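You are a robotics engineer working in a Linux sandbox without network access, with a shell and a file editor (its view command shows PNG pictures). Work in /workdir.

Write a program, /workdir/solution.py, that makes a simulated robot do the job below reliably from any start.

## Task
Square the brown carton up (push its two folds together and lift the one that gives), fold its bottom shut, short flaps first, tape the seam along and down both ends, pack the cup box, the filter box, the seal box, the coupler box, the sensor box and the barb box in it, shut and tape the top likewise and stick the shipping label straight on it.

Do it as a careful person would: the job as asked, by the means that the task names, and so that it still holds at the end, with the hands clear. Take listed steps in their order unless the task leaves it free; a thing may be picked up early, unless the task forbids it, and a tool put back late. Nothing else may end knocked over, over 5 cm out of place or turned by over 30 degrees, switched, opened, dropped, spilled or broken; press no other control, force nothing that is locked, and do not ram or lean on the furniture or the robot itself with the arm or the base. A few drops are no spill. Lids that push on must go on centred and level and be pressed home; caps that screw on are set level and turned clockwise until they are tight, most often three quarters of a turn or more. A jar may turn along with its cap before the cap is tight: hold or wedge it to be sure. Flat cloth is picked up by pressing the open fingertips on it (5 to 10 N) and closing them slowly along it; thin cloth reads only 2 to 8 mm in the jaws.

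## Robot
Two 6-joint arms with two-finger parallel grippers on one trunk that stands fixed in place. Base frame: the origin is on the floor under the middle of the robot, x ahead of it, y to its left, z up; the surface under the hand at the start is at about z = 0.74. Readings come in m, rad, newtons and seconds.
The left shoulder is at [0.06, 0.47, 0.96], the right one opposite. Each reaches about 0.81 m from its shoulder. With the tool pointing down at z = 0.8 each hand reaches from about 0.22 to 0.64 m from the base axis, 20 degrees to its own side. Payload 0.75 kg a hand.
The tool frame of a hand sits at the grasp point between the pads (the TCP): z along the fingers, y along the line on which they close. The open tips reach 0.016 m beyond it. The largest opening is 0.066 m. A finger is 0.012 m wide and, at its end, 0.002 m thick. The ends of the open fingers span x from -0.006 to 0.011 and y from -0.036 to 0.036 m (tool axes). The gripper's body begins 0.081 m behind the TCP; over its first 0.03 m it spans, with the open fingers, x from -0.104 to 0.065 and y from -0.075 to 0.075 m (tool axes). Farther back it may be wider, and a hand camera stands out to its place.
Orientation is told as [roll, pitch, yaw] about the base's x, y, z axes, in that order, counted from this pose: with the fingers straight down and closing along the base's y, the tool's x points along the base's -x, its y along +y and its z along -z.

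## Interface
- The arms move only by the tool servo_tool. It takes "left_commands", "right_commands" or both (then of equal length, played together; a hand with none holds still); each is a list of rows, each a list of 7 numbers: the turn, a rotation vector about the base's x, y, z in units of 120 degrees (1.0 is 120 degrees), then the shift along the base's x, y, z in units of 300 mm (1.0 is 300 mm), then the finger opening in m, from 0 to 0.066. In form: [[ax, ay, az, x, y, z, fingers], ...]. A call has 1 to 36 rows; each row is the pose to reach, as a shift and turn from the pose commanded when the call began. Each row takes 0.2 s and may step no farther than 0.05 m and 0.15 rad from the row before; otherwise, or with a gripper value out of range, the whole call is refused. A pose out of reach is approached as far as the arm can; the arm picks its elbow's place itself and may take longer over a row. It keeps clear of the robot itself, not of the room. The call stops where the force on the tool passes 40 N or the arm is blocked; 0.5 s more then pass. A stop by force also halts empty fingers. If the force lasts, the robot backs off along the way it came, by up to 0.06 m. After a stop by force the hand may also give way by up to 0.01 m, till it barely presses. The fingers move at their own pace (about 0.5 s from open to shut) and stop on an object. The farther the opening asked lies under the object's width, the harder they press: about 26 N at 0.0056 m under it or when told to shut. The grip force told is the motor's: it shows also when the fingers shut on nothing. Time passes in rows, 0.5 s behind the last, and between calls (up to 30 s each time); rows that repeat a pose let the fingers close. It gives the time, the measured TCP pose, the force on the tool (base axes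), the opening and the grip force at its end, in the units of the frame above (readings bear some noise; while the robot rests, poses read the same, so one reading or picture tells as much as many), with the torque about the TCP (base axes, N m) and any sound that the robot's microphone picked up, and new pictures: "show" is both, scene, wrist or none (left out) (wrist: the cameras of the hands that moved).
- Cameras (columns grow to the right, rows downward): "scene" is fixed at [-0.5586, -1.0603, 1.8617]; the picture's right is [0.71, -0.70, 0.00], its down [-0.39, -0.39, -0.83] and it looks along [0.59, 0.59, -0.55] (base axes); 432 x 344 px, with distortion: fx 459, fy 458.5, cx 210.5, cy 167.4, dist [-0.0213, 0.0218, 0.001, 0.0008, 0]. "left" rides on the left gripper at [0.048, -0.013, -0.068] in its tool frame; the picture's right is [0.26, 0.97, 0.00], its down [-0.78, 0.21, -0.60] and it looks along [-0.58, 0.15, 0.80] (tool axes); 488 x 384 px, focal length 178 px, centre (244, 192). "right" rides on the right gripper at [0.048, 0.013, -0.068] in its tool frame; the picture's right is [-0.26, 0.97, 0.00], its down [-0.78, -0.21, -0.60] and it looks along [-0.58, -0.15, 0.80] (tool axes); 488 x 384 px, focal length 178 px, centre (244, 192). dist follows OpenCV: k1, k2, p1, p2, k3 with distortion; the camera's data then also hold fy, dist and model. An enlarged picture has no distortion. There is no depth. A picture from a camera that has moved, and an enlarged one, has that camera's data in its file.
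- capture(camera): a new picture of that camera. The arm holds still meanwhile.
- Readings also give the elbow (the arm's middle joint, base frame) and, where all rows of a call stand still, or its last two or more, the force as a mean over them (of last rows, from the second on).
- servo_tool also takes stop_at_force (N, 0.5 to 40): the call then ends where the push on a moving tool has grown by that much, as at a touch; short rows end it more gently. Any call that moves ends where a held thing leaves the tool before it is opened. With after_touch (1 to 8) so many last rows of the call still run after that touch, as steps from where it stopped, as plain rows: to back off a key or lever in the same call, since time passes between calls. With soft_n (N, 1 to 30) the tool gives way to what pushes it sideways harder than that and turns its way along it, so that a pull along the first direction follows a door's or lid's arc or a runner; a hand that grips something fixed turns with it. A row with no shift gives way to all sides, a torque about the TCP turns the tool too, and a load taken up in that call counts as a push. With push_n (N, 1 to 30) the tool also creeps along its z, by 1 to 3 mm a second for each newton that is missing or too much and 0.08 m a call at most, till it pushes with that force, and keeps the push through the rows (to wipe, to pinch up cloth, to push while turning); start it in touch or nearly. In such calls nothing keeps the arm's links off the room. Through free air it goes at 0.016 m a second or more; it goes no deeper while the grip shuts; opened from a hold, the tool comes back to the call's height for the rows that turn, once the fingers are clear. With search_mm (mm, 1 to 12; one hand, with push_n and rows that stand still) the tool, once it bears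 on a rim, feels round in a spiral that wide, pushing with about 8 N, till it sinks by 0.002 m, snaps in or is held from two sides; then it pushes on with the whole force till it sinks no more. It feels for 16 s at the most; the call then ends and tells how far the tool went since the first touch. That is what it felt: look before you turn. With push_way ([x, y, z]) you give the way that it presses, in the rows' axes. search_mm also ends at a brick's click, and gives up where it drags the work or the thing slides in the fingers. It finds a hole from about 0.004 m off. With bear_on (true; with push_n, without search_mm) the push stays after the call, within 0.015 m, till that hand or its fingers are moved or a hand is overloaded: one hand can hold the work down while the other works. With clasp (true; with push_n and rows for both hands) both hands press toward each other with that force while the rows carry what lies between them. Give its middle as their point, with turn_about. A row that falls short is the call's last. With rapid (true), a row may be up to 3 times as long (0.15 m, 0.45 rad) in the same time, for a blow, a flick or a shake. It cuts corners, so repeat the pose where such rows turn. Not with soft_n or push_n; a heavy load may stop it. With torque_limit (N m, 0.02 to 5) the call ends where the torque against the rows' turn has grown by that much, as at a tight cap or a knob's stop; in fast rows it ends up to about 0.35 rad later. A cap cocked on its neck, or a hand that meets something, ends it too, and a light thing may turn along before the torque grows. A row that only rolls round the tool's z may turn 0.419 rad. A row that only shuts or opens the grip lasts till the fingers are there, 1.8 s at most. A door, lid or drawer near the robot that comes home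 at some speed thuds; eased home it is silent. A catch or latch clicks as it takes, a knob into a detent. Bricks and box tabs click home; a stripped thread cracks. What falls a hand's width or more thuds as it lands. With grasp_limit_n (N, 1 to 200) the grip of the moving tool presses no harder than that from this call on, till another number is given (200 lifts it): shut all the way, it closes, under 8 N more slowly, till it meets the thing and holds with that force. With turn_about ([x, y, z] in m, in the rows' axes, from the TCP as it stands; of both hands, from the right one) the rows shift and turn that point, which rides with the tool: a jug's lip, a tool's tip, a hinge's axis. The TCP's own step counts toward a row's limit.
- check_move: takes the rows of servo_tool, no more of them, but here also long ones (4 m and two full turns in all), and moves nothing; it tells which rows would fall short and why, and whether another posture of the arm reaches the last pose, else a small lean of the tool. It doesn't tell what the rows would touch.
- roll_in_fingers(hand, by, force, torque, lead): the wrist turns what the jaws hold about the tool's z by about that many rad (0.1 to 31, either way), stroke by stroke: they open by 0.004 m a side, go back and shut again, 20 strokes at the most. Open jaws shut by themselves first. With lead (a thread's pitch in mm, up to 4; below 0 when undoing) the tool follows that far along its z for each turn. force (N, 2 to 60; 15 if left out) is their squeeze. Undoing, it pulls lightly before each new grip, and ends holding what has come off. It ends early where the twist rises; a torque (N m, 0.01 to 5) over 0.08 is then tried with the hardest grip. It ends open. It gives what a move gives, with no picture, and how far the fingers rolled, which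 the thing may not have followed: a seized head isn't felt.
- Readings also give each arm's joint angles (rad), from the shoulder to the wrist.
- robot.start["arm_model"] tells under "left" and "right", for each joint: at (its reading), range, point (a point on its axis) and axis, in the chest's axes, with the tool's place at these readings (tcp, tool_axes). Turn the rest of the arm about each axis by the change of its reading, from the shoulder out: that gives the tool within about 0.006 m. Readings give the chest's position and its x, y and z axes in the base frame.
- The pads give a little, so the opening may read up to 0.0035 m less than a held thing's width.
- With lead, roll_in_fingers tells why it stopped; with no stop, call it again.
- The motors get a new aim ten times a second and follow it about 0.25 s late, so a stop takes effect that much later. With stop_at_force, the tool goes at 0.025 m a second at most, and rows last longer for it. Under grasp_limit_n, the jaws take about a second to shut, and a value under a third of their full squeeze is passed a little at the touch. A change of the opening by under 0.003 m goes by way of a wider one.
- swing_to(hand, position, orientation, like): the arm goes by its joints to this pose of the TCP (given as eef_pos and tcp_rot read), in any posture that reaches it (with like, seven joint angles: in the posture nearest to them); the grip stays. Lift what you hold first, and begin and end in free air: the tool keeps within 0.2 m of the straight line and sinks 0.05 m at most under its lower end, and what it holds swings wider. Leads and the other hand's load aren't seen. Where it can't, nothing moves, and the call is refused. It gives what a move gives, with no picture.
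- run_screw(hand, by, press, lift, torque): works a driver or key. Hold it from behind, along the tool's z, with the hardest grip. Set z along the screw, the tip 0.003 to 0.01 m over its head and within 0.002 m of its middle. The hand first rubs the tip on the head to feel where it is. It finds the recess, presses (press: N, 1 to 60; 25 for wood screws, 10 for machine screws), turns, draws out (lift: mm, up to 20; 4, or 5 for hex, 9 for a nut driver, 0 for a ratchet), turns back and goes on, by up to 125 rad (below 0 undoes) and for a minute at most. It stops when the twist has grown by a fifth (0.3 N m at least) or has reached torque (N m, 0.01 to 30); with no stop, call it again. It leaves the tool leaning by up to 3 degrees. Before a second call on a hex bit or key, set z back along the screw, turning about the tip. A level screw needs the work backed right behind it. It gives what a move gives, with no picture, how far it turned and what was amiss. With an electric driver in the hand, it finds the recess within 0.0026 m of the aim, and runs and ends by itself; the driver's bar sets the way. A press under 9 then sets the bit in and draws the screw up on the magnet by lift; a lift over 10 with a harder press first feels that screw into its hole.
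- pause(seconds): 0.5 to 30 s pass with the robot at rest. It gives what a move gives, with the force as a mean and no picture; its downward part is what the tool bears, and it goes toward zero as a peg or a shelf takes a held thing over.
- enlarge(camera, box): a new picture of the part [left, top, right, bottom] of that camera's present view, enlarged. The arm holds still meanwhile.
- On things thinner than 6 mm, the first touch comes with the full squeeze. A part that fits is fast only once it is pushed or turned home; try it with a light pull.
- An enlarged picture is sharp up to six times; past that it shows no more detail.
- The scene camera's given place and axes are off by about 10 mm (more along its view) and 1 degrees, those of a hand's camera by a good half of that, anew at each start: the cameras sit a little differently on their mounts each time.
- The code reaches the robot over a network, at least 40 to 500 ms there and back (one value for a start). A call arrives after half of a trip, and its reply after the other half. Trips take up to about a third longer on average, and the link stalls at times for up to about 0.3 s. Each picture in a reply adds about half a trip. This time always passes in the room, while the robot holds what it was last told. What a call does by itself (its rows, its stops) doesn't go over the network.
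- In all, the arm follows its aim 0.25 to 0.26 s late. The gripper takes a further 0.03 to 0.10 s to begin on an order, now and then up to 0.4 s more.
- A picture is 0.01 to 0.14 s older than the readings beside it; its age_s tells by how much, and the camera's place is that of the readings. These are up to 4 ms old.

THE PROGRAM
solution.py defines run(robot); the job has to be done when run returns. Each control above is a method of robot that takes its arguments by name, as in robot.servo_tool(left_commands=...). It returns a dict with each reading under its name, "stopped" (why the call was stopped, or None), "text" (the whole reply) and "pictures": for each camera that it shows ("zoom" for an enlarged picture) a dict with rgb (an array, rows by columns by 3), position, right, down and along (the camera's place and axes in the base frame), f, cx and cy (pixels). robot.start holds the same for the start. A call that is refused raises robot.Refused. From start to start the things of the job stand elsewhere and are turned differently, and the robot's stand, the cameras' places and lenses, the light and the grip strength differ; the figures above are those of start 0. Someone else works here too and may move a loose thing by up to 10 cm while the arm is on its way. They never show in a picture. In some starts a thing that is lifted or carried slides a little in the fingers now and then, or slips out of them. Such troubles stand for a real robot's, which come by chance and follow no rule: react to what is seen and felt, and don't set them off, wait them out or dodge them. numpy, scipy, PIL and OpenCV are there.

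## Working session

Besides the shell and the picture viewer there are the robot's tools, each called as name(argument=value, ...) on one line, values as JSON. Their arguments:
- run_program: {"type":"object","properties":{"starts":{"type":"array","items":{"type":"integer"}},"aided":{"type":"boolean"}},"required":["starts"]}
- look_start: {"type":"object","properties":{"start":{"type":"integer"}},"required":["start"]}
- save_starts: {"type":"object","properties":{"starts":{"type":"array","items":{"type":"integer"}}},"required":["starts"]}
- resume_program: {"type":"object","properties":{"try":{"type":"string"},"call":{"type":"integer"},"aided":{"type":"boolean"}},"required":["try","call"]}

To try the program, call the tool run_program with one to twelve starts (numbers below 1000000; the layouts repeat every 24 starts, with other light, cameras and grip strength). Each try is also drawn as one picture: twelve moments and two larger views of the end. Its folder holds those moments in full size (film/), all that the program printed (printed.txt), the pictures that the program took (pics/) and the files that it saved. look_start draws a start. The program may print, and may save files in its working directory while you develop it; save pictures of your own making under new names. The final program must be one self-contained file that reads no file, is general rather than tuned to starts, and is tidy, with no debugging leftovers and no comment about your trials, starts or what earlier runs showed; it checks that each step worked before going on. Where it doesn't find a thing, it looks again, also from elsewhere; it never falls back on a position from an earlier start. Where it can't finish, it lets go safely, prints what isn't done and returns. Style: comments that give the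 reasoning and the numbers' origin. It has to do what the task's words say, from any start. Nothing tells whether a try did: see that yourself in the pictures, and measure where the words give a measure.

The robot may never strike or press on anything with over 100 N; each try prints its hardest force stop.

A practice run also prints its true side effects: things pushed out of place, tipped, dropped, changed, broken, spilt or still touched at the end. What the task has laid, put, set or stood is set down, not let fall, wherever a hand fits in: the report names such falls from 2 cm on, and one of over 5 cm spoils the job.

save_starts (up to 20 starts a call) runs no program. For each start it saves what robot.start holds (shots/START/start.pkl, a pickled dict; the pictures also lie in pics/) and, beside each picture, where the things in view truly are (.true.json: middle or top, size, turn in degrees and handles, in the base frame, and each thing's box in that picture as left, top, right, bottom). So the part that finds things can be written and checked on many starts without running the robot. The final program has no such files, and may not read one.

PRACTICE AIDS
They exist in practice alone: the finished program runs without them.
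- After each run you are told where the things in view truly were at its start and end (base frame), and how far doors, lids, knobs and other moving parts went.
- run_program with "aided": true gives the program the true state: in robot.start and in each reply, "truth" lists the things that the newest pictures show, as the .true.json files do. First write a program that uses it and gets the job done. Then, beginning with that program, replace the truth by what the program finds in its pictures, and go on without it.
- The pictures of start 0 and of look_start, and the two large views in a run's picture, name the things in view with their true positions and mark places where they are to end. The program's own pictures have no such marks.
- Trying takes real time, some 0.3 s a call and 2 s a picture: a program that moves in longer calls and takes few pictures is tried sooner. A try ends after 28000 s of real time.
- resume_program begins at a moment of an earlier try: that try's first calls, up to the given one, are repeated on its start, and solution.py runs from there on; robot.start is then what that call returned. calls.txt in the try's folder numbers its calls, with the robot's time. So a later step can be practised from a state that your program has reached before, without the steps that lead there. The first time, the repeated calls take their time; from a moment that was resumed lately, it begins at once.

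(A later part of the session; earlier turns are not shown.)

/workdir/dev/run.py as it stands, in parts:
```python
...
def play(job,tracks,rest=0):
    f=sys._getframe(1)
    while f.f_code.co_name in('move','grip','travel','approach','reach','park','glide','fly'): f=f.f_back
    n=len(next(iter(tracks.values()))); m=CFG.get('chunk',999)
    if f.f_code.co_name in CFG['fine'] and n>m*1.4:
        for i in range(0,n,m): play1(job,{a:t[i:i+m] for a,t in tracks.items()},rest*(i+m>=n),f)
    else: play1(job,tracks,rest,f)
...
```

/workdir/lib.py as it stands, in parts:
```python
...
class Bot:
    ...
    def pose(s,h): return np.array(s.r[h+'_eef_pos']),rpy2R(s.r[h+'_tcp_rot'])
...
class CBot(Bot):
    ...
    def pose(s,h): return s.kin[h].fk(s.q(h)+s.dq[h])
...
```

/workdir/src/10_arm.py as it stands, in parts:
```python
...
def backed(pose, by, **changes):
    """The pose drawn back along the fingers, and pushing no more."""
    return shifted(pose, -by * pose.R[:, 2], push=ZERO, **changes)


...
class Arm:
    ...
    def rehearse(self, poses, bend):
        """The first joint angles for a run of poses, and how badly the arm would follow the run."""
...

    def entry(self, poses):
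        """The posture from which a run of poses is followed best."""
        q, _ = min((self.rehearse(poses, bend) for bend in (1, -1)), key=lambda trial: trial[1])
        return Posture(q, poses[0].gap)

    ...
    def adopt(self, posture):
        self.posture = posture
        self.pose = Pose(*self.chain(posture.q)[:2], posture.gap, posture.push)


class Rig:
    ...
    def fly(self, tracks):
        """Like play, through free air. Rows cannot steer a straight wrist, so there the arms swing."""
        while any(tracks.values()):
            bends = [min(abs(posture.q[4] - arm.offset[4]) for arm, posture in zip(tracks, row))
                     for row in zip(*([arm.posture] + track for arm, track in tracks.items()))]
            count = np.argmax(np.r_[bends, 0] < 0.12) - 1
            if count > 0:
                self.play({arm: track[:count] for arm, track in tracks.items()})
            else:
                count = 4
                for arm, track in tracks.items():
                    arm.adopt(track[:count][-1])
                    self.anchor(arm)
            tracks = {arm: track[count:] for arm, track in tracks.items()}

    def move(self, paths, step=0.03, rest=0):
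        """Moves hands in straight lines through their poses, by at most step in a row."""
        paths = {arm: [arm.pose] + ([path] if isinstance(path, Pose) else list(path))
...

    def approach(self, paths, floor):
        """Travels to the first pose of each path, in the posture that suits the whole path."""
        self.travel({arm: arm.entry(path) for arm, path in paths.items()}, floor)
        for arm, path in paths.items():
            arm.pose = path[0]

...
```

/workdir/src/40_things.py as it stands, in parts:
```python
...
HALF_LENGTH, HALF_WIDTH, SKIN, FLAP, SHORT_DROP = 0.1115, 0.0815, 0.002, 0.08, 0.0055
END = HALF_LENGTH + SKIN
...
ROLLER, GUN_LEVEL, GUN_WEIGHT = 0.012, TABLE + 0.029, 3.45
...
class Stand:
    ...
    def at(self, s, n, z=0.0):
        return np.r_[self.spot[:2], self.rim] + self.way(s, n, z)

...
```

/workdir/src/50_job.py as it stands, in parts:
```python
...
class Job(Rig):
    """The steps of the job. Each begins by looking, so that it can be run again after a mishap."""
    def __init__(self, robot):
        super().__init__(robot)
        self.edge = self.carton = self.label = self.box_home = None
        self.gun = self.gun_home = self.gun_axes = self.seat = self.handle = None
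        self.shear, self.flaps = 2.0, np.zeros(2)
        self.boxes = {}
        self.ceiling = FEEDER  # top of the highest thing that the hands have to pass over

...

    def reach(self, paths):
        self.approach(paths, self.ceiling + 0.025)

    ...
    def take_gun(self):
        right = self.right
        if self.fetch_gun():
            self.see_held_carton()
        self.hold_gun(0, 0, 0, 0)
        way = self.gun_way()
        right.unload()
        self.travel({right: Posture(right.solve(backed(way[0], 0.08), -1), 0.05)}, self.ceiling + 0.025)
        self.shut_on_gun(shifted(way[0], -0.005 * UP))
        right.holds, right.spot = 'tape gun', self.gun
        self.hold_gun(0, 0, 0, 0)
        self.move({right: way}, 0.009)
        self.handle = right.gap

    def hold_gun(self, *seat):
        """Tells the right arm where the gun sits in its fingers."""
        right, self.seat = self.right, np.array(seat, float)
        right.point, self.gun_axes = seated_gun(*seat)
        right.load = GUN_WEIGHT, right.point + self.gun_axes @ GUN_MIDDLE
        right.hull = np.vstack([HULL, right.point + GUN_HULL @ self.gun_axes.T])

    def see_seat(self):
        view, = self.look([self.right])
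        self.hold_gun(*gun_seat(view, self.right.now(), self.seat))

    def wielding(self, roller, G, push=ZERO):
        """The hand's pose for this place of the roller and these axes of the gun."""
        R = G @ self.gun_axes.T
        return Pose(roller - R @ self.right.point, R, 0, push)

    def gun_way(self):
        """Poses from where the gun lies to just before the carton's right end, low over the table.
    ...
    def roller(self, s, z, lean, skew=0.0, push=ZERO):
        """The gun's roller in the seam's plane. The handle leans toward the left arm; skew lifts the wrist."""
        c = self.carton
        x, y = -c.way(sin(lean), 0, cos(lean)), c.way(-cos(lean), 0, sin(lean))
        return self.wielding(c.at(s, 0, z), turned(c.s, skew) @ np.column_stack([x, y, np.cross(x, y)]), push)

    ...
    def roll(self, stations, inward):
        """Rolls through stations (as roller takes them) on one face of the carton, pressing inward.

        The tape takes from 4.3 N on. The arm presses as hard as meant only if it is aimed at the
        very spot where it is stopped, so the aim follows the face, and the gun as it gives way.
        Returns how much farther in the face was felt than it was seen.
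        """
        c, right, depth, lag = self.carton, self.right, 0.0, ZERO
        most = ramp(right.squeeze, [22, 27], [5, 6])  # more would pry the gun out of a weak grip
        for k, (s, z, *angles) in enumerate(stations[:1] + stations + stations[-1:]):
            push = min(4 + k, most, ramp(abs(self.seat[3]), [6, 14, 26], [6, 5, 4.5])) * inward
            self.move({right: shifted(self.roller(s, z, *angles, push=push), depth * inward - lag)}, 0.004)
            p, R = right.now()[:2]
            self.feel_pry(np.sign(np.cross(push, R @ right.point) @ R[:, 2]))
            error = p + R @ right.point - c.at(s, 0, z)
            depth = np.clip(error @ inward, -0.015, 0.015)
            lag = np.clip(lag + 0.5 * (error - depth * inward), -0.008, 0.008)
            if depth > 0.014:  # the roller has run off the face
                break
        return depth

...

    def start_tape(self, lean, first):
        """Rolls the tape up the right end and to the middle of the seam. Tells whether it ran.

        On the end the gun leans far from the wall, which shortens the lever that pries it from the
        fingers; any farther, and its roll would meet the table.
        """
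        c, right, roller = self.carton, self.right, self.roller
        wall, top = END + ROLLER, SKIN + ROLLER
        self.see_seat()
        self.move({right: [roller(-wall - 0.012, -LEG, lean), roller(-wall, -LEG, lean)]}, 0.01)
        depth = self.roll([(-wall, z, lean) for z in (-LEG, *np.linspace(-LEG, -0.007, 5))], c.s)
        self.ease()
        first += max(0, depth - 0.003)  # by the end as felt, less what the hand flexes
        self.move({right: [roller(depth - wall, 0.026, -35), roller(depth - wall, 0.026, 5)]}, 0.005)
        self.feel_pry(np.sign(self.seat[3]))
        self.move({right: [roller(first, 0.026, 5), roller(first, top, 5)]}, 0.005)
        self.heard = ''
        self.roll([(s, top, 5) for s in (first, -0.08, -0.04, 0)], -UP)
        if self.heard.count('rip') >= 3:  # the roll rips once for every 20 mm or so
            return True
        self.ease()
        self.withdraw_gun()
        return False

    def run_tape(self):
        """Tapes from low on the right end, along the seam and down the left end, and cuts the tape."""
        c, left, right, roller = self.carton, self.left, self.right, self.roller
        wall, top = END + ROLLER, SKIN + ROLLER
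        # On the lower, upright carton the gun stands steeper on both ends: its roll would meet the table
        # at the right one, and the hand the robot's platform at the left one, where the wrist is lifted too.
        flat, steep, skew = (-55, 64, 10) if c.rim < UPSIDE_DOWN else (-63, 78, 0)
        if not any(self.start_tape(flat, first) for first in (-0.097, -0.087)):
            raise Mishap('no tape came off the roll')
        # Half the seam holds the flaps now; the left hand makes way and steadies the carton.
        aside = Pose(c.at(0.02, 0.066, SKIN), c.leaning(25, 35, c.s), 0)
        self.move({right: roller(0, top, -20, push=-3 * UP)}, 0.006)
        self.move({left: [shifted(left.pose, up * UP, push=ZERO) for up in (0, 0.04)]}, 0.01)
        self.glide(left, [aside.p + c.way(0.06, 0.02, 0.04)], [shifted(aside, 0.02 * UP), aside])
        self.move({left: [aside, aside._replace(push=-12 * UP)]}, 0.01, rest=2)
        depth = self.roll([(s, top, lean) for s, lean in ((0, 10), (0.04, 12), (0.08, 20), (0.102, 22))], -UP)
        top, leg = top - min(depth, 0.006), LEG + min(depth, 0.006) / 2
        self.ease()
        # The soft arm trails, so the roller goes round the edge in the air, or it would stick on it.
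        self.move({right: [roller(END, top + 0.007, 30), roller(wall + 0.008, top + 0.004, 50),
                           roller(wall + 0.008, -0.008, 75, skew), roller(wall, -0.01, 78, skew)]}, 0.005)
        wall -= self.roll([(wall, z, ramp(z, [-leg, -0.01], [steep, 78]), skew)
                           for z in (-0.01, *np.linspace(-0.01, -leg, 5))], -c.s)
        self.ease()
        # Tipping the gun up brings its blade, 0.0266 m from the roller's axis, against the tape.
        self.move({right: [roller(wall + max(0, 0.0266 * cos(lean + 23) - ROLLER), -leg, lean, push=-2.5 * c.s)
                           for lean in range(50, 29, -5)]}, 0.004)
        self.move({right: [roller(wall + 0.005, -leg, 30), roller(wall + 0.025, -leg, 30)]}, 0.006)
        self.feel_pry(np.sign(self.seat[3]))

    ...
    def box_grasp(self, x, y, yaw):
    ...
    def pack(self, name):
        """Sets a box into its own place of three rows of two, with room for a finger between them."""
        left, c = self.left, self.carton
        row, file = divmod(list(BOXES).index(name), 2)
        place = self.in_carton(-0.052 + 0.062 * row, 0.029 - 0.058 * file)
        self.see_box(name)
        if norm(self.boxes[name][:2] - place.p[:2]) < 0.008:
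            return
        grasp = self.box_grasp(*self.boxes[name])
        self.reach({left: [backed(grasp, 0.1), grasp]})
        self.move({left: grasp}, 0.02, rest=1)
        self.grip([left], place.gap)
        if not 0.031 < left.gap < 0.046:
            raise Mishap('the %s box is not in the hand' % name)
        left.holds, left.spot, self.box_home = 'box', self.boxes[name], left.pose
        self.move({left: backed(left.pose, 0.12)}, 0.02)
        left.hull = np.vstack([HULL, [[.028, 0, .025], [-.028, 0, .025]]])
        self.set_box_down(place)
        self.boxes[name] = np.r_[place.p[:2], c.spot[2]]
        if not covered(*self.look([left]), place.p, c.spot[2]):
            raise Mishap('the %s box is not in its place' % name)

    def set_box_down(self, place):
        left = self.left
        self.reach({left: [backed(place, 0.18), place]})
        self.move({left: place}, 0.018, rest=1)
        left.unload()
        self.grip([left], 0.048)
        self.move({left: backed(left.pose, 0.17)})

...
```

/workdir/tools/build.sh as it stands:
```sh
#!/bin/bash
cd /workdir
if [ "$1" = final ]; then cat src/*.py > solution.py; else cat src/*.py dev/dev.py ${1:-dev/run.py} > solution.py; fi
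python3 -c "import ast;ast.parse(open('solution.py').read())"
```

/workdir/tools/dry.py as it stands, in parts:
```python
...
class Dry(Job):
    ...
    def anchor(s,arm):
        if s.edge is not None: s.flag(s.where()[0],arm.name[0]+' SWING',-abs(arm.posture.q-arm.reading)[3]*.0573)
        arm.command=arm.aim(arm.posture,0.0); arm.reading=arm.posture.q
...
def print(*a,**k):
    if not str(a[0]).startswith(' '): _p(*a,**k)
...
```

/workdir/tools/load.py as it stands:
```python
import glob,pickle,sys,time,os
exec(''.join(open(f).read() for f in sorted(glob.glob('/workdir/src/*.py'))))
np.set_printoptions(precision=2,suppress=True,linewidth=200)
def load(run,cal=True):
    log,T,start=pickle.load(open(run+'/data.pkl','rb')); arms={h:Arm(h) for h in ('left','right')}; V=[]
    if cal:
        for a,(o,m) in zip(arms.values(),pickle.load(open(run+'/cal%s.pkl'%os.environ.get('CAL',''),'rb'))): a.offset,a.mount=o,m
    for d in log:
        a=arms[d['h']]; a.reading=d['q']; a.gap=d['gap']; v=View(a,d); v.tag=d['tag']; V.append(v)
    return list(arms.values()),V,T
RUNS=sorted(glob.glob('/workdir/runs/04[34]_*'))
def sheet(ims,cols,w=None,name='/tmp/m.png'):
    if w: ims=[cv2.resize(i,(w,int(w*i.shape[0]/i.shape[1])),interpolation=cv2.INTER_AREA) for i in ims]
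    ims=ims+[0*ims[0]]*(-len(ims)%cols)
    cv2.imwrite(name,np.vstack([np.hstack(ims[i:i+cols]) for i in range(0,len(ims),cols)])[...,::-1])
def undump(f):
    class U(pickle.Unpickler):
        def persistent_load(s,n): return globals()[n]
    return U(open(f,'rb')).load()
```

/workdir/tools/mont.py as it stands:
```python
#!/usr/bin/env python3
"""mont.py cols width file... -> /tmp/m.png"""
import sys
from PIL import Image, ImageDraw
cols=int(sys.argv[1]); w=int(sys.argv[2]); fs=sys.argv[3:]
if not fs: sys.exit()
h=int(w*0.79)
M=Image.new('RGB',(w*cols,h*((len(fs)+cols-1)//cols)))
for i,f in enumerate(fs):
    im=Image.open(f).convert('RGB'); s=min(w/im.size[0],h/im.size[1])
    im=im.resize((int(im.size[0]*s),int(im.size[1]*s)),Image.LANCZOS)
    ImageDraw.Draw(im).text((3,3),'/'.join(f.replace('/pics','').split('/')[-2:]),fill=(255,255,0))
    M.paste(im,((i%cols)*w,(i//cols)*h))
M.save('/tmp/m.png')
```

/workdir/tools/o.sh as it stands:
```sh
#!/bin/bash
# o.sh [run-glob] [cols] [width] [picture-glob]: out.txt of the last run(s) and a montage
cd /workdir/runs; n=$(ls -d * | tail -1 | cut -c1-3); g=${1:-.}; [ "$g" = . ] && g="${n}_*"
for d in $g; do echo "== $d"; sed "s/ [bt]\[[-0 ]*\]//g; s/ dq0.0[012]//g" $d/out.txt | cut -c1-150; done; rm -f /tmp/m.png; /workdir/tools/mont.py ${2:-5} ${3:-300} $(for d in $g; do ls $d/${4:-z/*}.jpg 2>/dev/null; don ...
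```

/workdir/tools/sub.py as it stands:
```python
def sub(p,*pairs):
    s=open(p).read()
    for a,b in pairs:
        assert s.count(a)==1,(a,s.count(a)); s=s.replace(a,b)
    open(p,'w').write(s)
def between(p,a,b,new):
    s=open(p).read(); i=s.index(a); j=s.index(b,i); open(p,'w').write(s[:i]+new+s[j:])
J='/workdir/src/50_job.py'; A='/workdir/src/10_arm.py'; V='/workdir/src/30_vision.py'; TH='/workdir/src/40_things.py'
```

View /tmp/m.png

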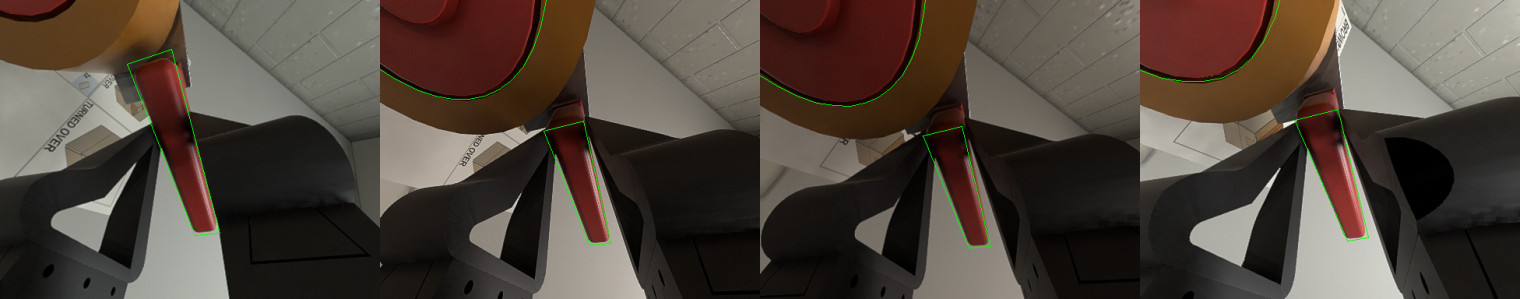

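```bash
cd /workdir; cat > /tmp/e.py <<'E'
exec(open('tools/sub.py').read())
sub(J,("return self.wielding(c.at(s, 0, z), turned","return self.wielding(c.at(s, self.lane, z), turned"),
("error = p + R @ right.point - c.at(s, 0, z)","error = p + R @ right.point - c.at(s, self.lane, z)"),
("self.seat = self.handle = None","self.seat = self.handle = self.lane = None"),
("def start_tape(self, lean, first):","def start_tape(self, lean, first, lane):"),
("""        wall, top = END + ROLLER, SKIN + ROLLER
        self.see_seat()""","""        wall, top, self.lane = END + ROLLER, SKIN + ROLLER, lane
        self.see_seat()"""),
("self.start_tape(flat, first) for first in (-0.097, -0.087))","self.start_tape(flat, *landing) for landing in LANDINGS)"),
("""        self.hold_gun(0, 0, 0, 0)
        way = self.gun_way()""","""        self.hold_gun(0, 0, 0, 0)
        self.lane = LANDINGS[0][1]
        way = self.gun_way()"""),
("LEG = ","""# Where the roller comes down on the seam (s, n), in the order tried. It truly runs some 8 mm farther out
# than the hand's camera reckons, give or take 4, and the tape takes only within about 15 mm of the seam.
LANDINGS = (-0.097, -0.008), (-0.087, -0.015), (-0.087, -0.001)
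LEG = """))
E
python3 /tmp/e.py; cat > dev/cfg.py <<'E'
plan='''
for lane in (-.036,-.031,-.026,-.02):
    print('lane',lane)
    if job.start_tape(-63,-.097,lane): break
'''
E
tools/build.sh
```

```text
(no output)
```

resume_program(try="093_start10", call=174, aided=true)

```text
start 10: the program ran to its end; ended at 525 s after 44 calls; force stops 0; side effects: carton back bottom is still touched; carton front bottom is still touched; tape gun is still touched; picture: runs/095_start10/film.png
truly, at the start (base frame, m): brown carton middle [0.379, 0.09, 0.742], turned -90.0 degrees; cup box middle [0.592, 0.485, 0.765], turned -171.0 degrees; brown carton inside top [0.336, 0.09, 0.823], turned -90.0 degrees; filter box middle [0.497, 0.474, 0.765], turned -178.0 degrees; seal box middle [0.601, 0.405, 0.765], turned -176.0 degrees; coupler box middle [0.505, 0.395, 0.765], turned -169.0 degrees; sensor box middle [0.609, 0.326, 0.765], turned -170.0 degrees; barb box middle [0.514, 0.315, 0.765], turned -177.0 degrees; shipping label middle [0.422, -0.43, 0.815], turned -90.0 degrees; brown carton front bottom flap middle [0.29, 0.09, 0.742], turned to 0.0 degrees (shut 90.0, open 0.0); brown carton back bottom flap middle [0.29, -0.07, 0.751], turned to 0.0 degrees (shut 90.0, open 0.0); brown carton left bottom flap middle [0.294, 0.12, 0.748], turned to 0.0 degrees (shut 90.0, open 0.0); brown carton back wall middle [0.378, -0.07, 0.751], turned to 178.0 degrees (shut 90.0, open 0.0); brown carton left wall middle [0.378, 0.12, 0.748], turned to 2.0 degrees (shut 90.0, open 0.0); brown carton right bottom flap middle [0.294, -0.1, 0.745], turned to -0.0 degrees (shut 90.0, open 0.0); brown carton right wall middle [0.378, -0.1, 0.745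], turned to 2.0 degrees (shut 90.0, open 0.0)
truly, at the end (base frame, m): brown carton middle [0.341, -0.068, 0.869], turned -34.0 degrees; cup box middle [0.592, 0.485, 0.765], turned -171.0 degrees; brown carton inside top [0.386, 0.0, 0.911], turned -34.0 degrees; filter box middle [0.497, 0.474, 0.765], turned -178.0 degrees; seal box middle [0.601, 0.405, 0.765], turned -176.0 degrees; coupler box middle [0.505, 0.395, 0.765], turned -169.0 degrees; sensor box middle [0.609, 0.326, 0.765], turned -170.0 degrees; barb box middle [0.514, 0.315, 0.765], turned -177.0 degrees; shipping label middle [0.422, -0.43, 0.815], turned -90.0 degrees; brown carton left bottom flap middle [0.328, 0.038, 0.913], turned to 90.0 degrees (shut 90.0, open 0.0); red tape gun middle [0.41, -0.036, 1.076], turned -21.0 degrees; brown carton left wall middle [0.295, 0.061, 0.869], turned to 88.6 degrees (shut 90.0, open 0.0); brown carton back bottom flap middle [0.412, 0.033, 0.917], turned to 90.3 degrees (shut 90.0, open 0.0); brown carton front bottom flap middle [0.364, -0.034, 0.917], turned to 90.3 degrees (shut 90.0, open 0.0); brown carton back wall middle [0.435, 0.067, 0.869], turned to 91.4 degrees (shut 90.0, open 0.0); brown carton left top flap middle [0.295, 0.061, 0.784], turned to -0.0 degrees (shut 90.0, open 0.0)
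truly, parts that move: brown carton front bottom flap turns from 90 (shut) to 0 (open) degrees: 0 at the start, 0 to 90.3 on the way, 90.3 at the end; brown carton back bottom flap turns from 90 (shut) to 0 (open) degrees: 0 at the start, 0 to 90.3 on the way, 90.3 at the end; brown carton left bottom flap turns from 90 (shut) to 0 (open) degrees: 0 at the start, 0 to 90 on the way, 90 at the end; brown carton back wall turns from 90 (shut) to 0 (open) degrees: 178 at the start, 91.4 to 178 on the way, 91.4 at the end; brown carton left wall turns from 90 (shut) to 0 (open) degrees: 2 at the start, 2 to 88.6 on the way, 88.6 at the end; brown carton right bottom flap turns from 90 (shut) to 0 (open) degrees: -0 at the start, -0 to -0 on the way, -0 at the end; brown carton right wall turns from 90 (shut) to 0 (open) degrees: 2 at the start, 2 to 2 on the way, 2 at the end; brown carton left top flap turns from 90 (shut) to 0 (open) degrees: -0 at the start, -0 to -0 on the way, -0 at the end
```

```bash
cd /workdir; tools/o.sh . 7 220 2>/dev/null; sed -n '336,380p' runs/093_start15/calls.txt | awk '{printf "%s:%s ",$1,$4}'; cat > /tmp/t.py <<'E'
exec(open('/workdir/tools/load.py').read())
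for f in sorted(glob.glob('states/093_start15_3[3-9]*.pkl')):
    S=undump(f)[0]; l=S['left']; print(f,l.reading,l.pose.p,S['boxes']['sensor'],S['carton'].spot)
job=Job.__new__(Job); job.__dict__.update(undump(sorted(glob.glob('states/093_start15_34*.pkl'))[0])[0]); l=job.left
g=job.box_grasp(*job.boxes['sensor']); print(g.R)
for b in(1,-1): print(l.rehearse([backed(g,.1),g],b))
E
python3 /tmp/t.py
```

```text
== 095_start10
resumed 174 dt -0.5 dq 0.002
lane -0.036
   seat 2 0 d2.2 p0.0 true -3 16 d5.0 p-0.1 q0.80
 <7 p-0> <3 p0>lane -0.031
   seat 2 2 d2.5 p0.0 true -2 16 d5.0 p-0.9 q0.82
 r r r <8 p-0> r r r <4 p0>real 105s
336:capture 337:servo_tool 338:capture 339:servo_tool 340:swing_to 341:servo_tool 342:servo_tool 343:servo_tool 344:servo_tool 345:servo_tool 346:enlarge 347:servo_tool 348:servo_tool 349:servo_tool 350:servo_tool 351:servo_tool 352:servo_tool 353:swing_to 354:swing_to 355:servo_tool 356:swing_to 357:swing_to 358:servo_tool 359:capture 360:servo_tool 361:swing_to 362:servo_tool 363:servo_tool 364:servo_tool 365:servo_tool 366:servo_tool 367:enlarge 368:servo_tool 369:servo_tool 370:servo_tool 371:servo_tool 372:servo_tool 373:servo_tool 374:swing_to 375:swing_to 376:servo_tool 377:swing_to 378:swing_to 379:servo_tool 380:capture states/093_start15_336.pkl [ 0.9   0.69  0.91  0.07  1.62 -0.66] [0.37 0.06 0.94] [  0.49   0.31 -23.2 ] [ 0.37  0.05 85.96]
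states/093_start15_347.pkl [ 0.55  0.48  1.37 -2.   -0.21 -0.26] [0.63 0.09 1.04] [  0.49   0.31 -22.89] [ 0.37  0.05 85.96]
states/093_start15_369.pkl [ 0.54  0.49  1.36 -2.01 -0.21 -0.25] [0.63 0.09 1.04] [  0.49   0.31 -22.42] [ 0.37  0.05 85.96]
states/093_start15_392.pkl [ 0.97  0.6   1.09 -0.23  1.52 -0.56] [0.38 0.09 0.93] [ 0.41  0.12 85.96] [ 0.37  0.05 85.96]
[[ 0.92 -0.39 -0.01]
 [-0.39 -0.92 -0.07]
 [ 0.01  0.07 -1.  ]]
(array([0.3 , 0.44, 1.57, 0.13, 1.12, 2.94]), np.float64(0.08131401870433157))
(array([ 0.3 ,  0.44,  1.57, -3.02, -1.13, -0.15]), np.float64(0.04672253181951817))
```

```bash
cd /workdir; cat > /tmp/e.py <<'E'
exec(open('tools/sub.py').read())
sub(J,("some 8 mm farther","some 9 mm farther"),("(-0.097, -0.008), (-0.087, -0.015), (-0.087, -0.001)","(-0.097, -0.009), (-0.087, -0.017), (-0.087, -0.001)"),
("""    def reach(self, paths):
        self.approach(paths, self.ceiling + 0.025)""","""    def reach(self, paths, bends=(1, -1)):
        self.approach(paths, self.ceiling + 0.025, bends)"""),
("self.reach({left: [backed(grasp, 0.1), grasp]})","self.reach({left: [backed(grasp, 0.1), grasp]}, bends=[1])  # so that the wrist need not flip with the box"),
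("self.reach({left: [backed(place, 0.18), place]})","self.reach({left: [backed(place, 0.18), place]}, bends=[1])"))
sub(A,("def entry(self, poses):","def entry(self, poses, bends=(1, -1)):"),("for bend in (1, -1)), key","for bend in bends), key"),
("def approach(self, paths, floor):","def approach(self, paths, floor, bends=(1, -1)):"),("{arm: arm.entry(path) for","{arm: arm.entry(path, bends) for"),
("""                    arm.adopt(track[:count][-1])
                    self.anchor(arm)
""","""                    try:
                        arm.adopt(track[:count][-1])
                        self.anchor(arm)
                    except Mishap:  # the swing was refused, and nothing has moved
                        self.play({arm: track[:count]})
"""))
E
python3 /tmp/e.py; cat > /tmp/t.py <<'E'
exec(open('/workdir/tools/load.py').read())
for s,b in((5,'barb'),(16,'coupler'),(18,'filter'),(18,'coupler'),(22,'seal')):
    print(s,b,[(undump(f)[3]*[1e3,1e3,1]).round() for f in sorted(glob.glob('runs/093_start%d/v/*_%s.pkl'%(s,b)))])
E
python3 /tmp/t.py; sed -n '/\[460\]/,/run_tape/p' runs/093_start15/out.txt | cut -c1-140; grep -B2 -A8 "slipped out" runs/093_start23/out.txt | cut -c1-120 | head -12; cat runs/093_*/out.txt | grep -oE "\] [a-z_<>]+:[0-9]+ " | sort | uniq -c | sort -rn | head -20 | awk '{printf "%s×%s ",$1,$3}'
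```

```text
5 barb [array([579., 203.,  65.]), array([584., 290.,  71.])]
16 coupler [array([539., 401., -82.]), array([470., 424., -80.])]
18 filter [array([522., 350.,  34.]), array([461., 337.,  30.])]
18 coupler [array([474., 414.,  42.]), array([458., 415.,  39.])]
22 seal [array([528., 537.,  76.]), array([470., 524.,  88.])]
[460] 1046s take_gun C 465 47 790 y-38 t90 GUN -4 8 d6 p-0
   seat -3 5 d4.8 p0.0 true -5 8 d5.3 p-0.5 q0.77
 r snapr r r <-1 p-9> r    [478] roll:670 r 16 -19 -8 dq0.04 g22
    [479] roll:670 r 27 -24 -2 dq0.05 g25
 r <6 p11> r    [482] ease:684 r 7 4 11 dq0.02 g24
 r snap   seat 2 4 d4.2 p0.0 true -1 6 d4.3 p0.6 q0.79
 r snapr r <-2 p-11> r r r rr <-6 p0> r r rr rr <-6 p-0> r r r <-12 p6> snap[530] 1188s run_tape C 465 46 790 y-38 t90 GUN 14 10 d4 p5
[402] 967s hold_seam C 517 12 790 y-43 t90 t[shut]
  [410] stopped in row 9 (right hand): the held thing left the tool; the commanded pose is now the measured one
!! take_gun: the tape gun slipped out
Trying to pick up the tape gun: the tape gun slipped out.
[427] 1036s take_gun C 518 11 790 y-43 t90 t[89 - 80 84] GUN -2 26 d6 p-0
    [428] shut_and_tape:762 l 10 4 9 dq0.04 g66
   seat 6 8 d4.5 p0.0 true -1 26 d5.5 p-0.3 q0.89
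 r r r <8 p-7> r rr r <2 p0>    [450] run_tape:723 l 2 -6 13 dq0.02 g66
    [451] run_tape:724 l 4 -4 14 dq0.02 g0
 rr rr rr <1 p-0> r r r snapr <-1 p6> snap[473] 1139s run_tape C 516 12 790 y-42 t90 t[shut] GUN 2 21 d7 p6
   seat 12 7 d3.2 p0.0 true 4 25 d4.4 p-0.3 q0.90
    [483] return_gun:644 l 6 -4 13 dq0.02 g0
6×slide_flat:208 5×spread_flaps:786 4×roll:670 3×view:60 2×shut_and_tape:762 2×set_box_down:841 2×hold_seam:509 2×fold_short_flaps:443 1×run_tape:724 1×run_tape:723 1×return_gun:644 1×lay_label:872 1×lay_label:871 1×lay_label:867 1×lay_gun_down:636 1×lay_gun_down:633 1×hold_seam:508 1×ease:684 1×check_tape:745 1×carry:342 
```

```bash
cd /workdir; ls; wc -l src/*; cat dev/cfg.py; cat tools/build.sh
```

```text
__pycache__
bak
dev
edges.pkl
exp
lay.pkl
lib.py
pics
runs
shots
solution.py
src
start0
states
tools
   73 src/00_head.py
  334 src/10_arm.py
  102 src/20_calib.py
  123 src/30_vision.py
  189 src/40_things.py
  953 src/50_job.py
 1774 total
plan='''
for lane in (-.036,-.031,-.026,-.02):
    print('lane',lane)
    if job.start_tape(-63,-.097,lane): break
'''
#!/bin/bash
cd /workdir
if [ "$1" = final ]; then cat src/*.py > solution.py; else cat src/*.py dev/dev.py ${1:-dev/run.py} > solution.py; fi
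python3 -c "import ast;ast.parse(open('solution.py').read())"
```

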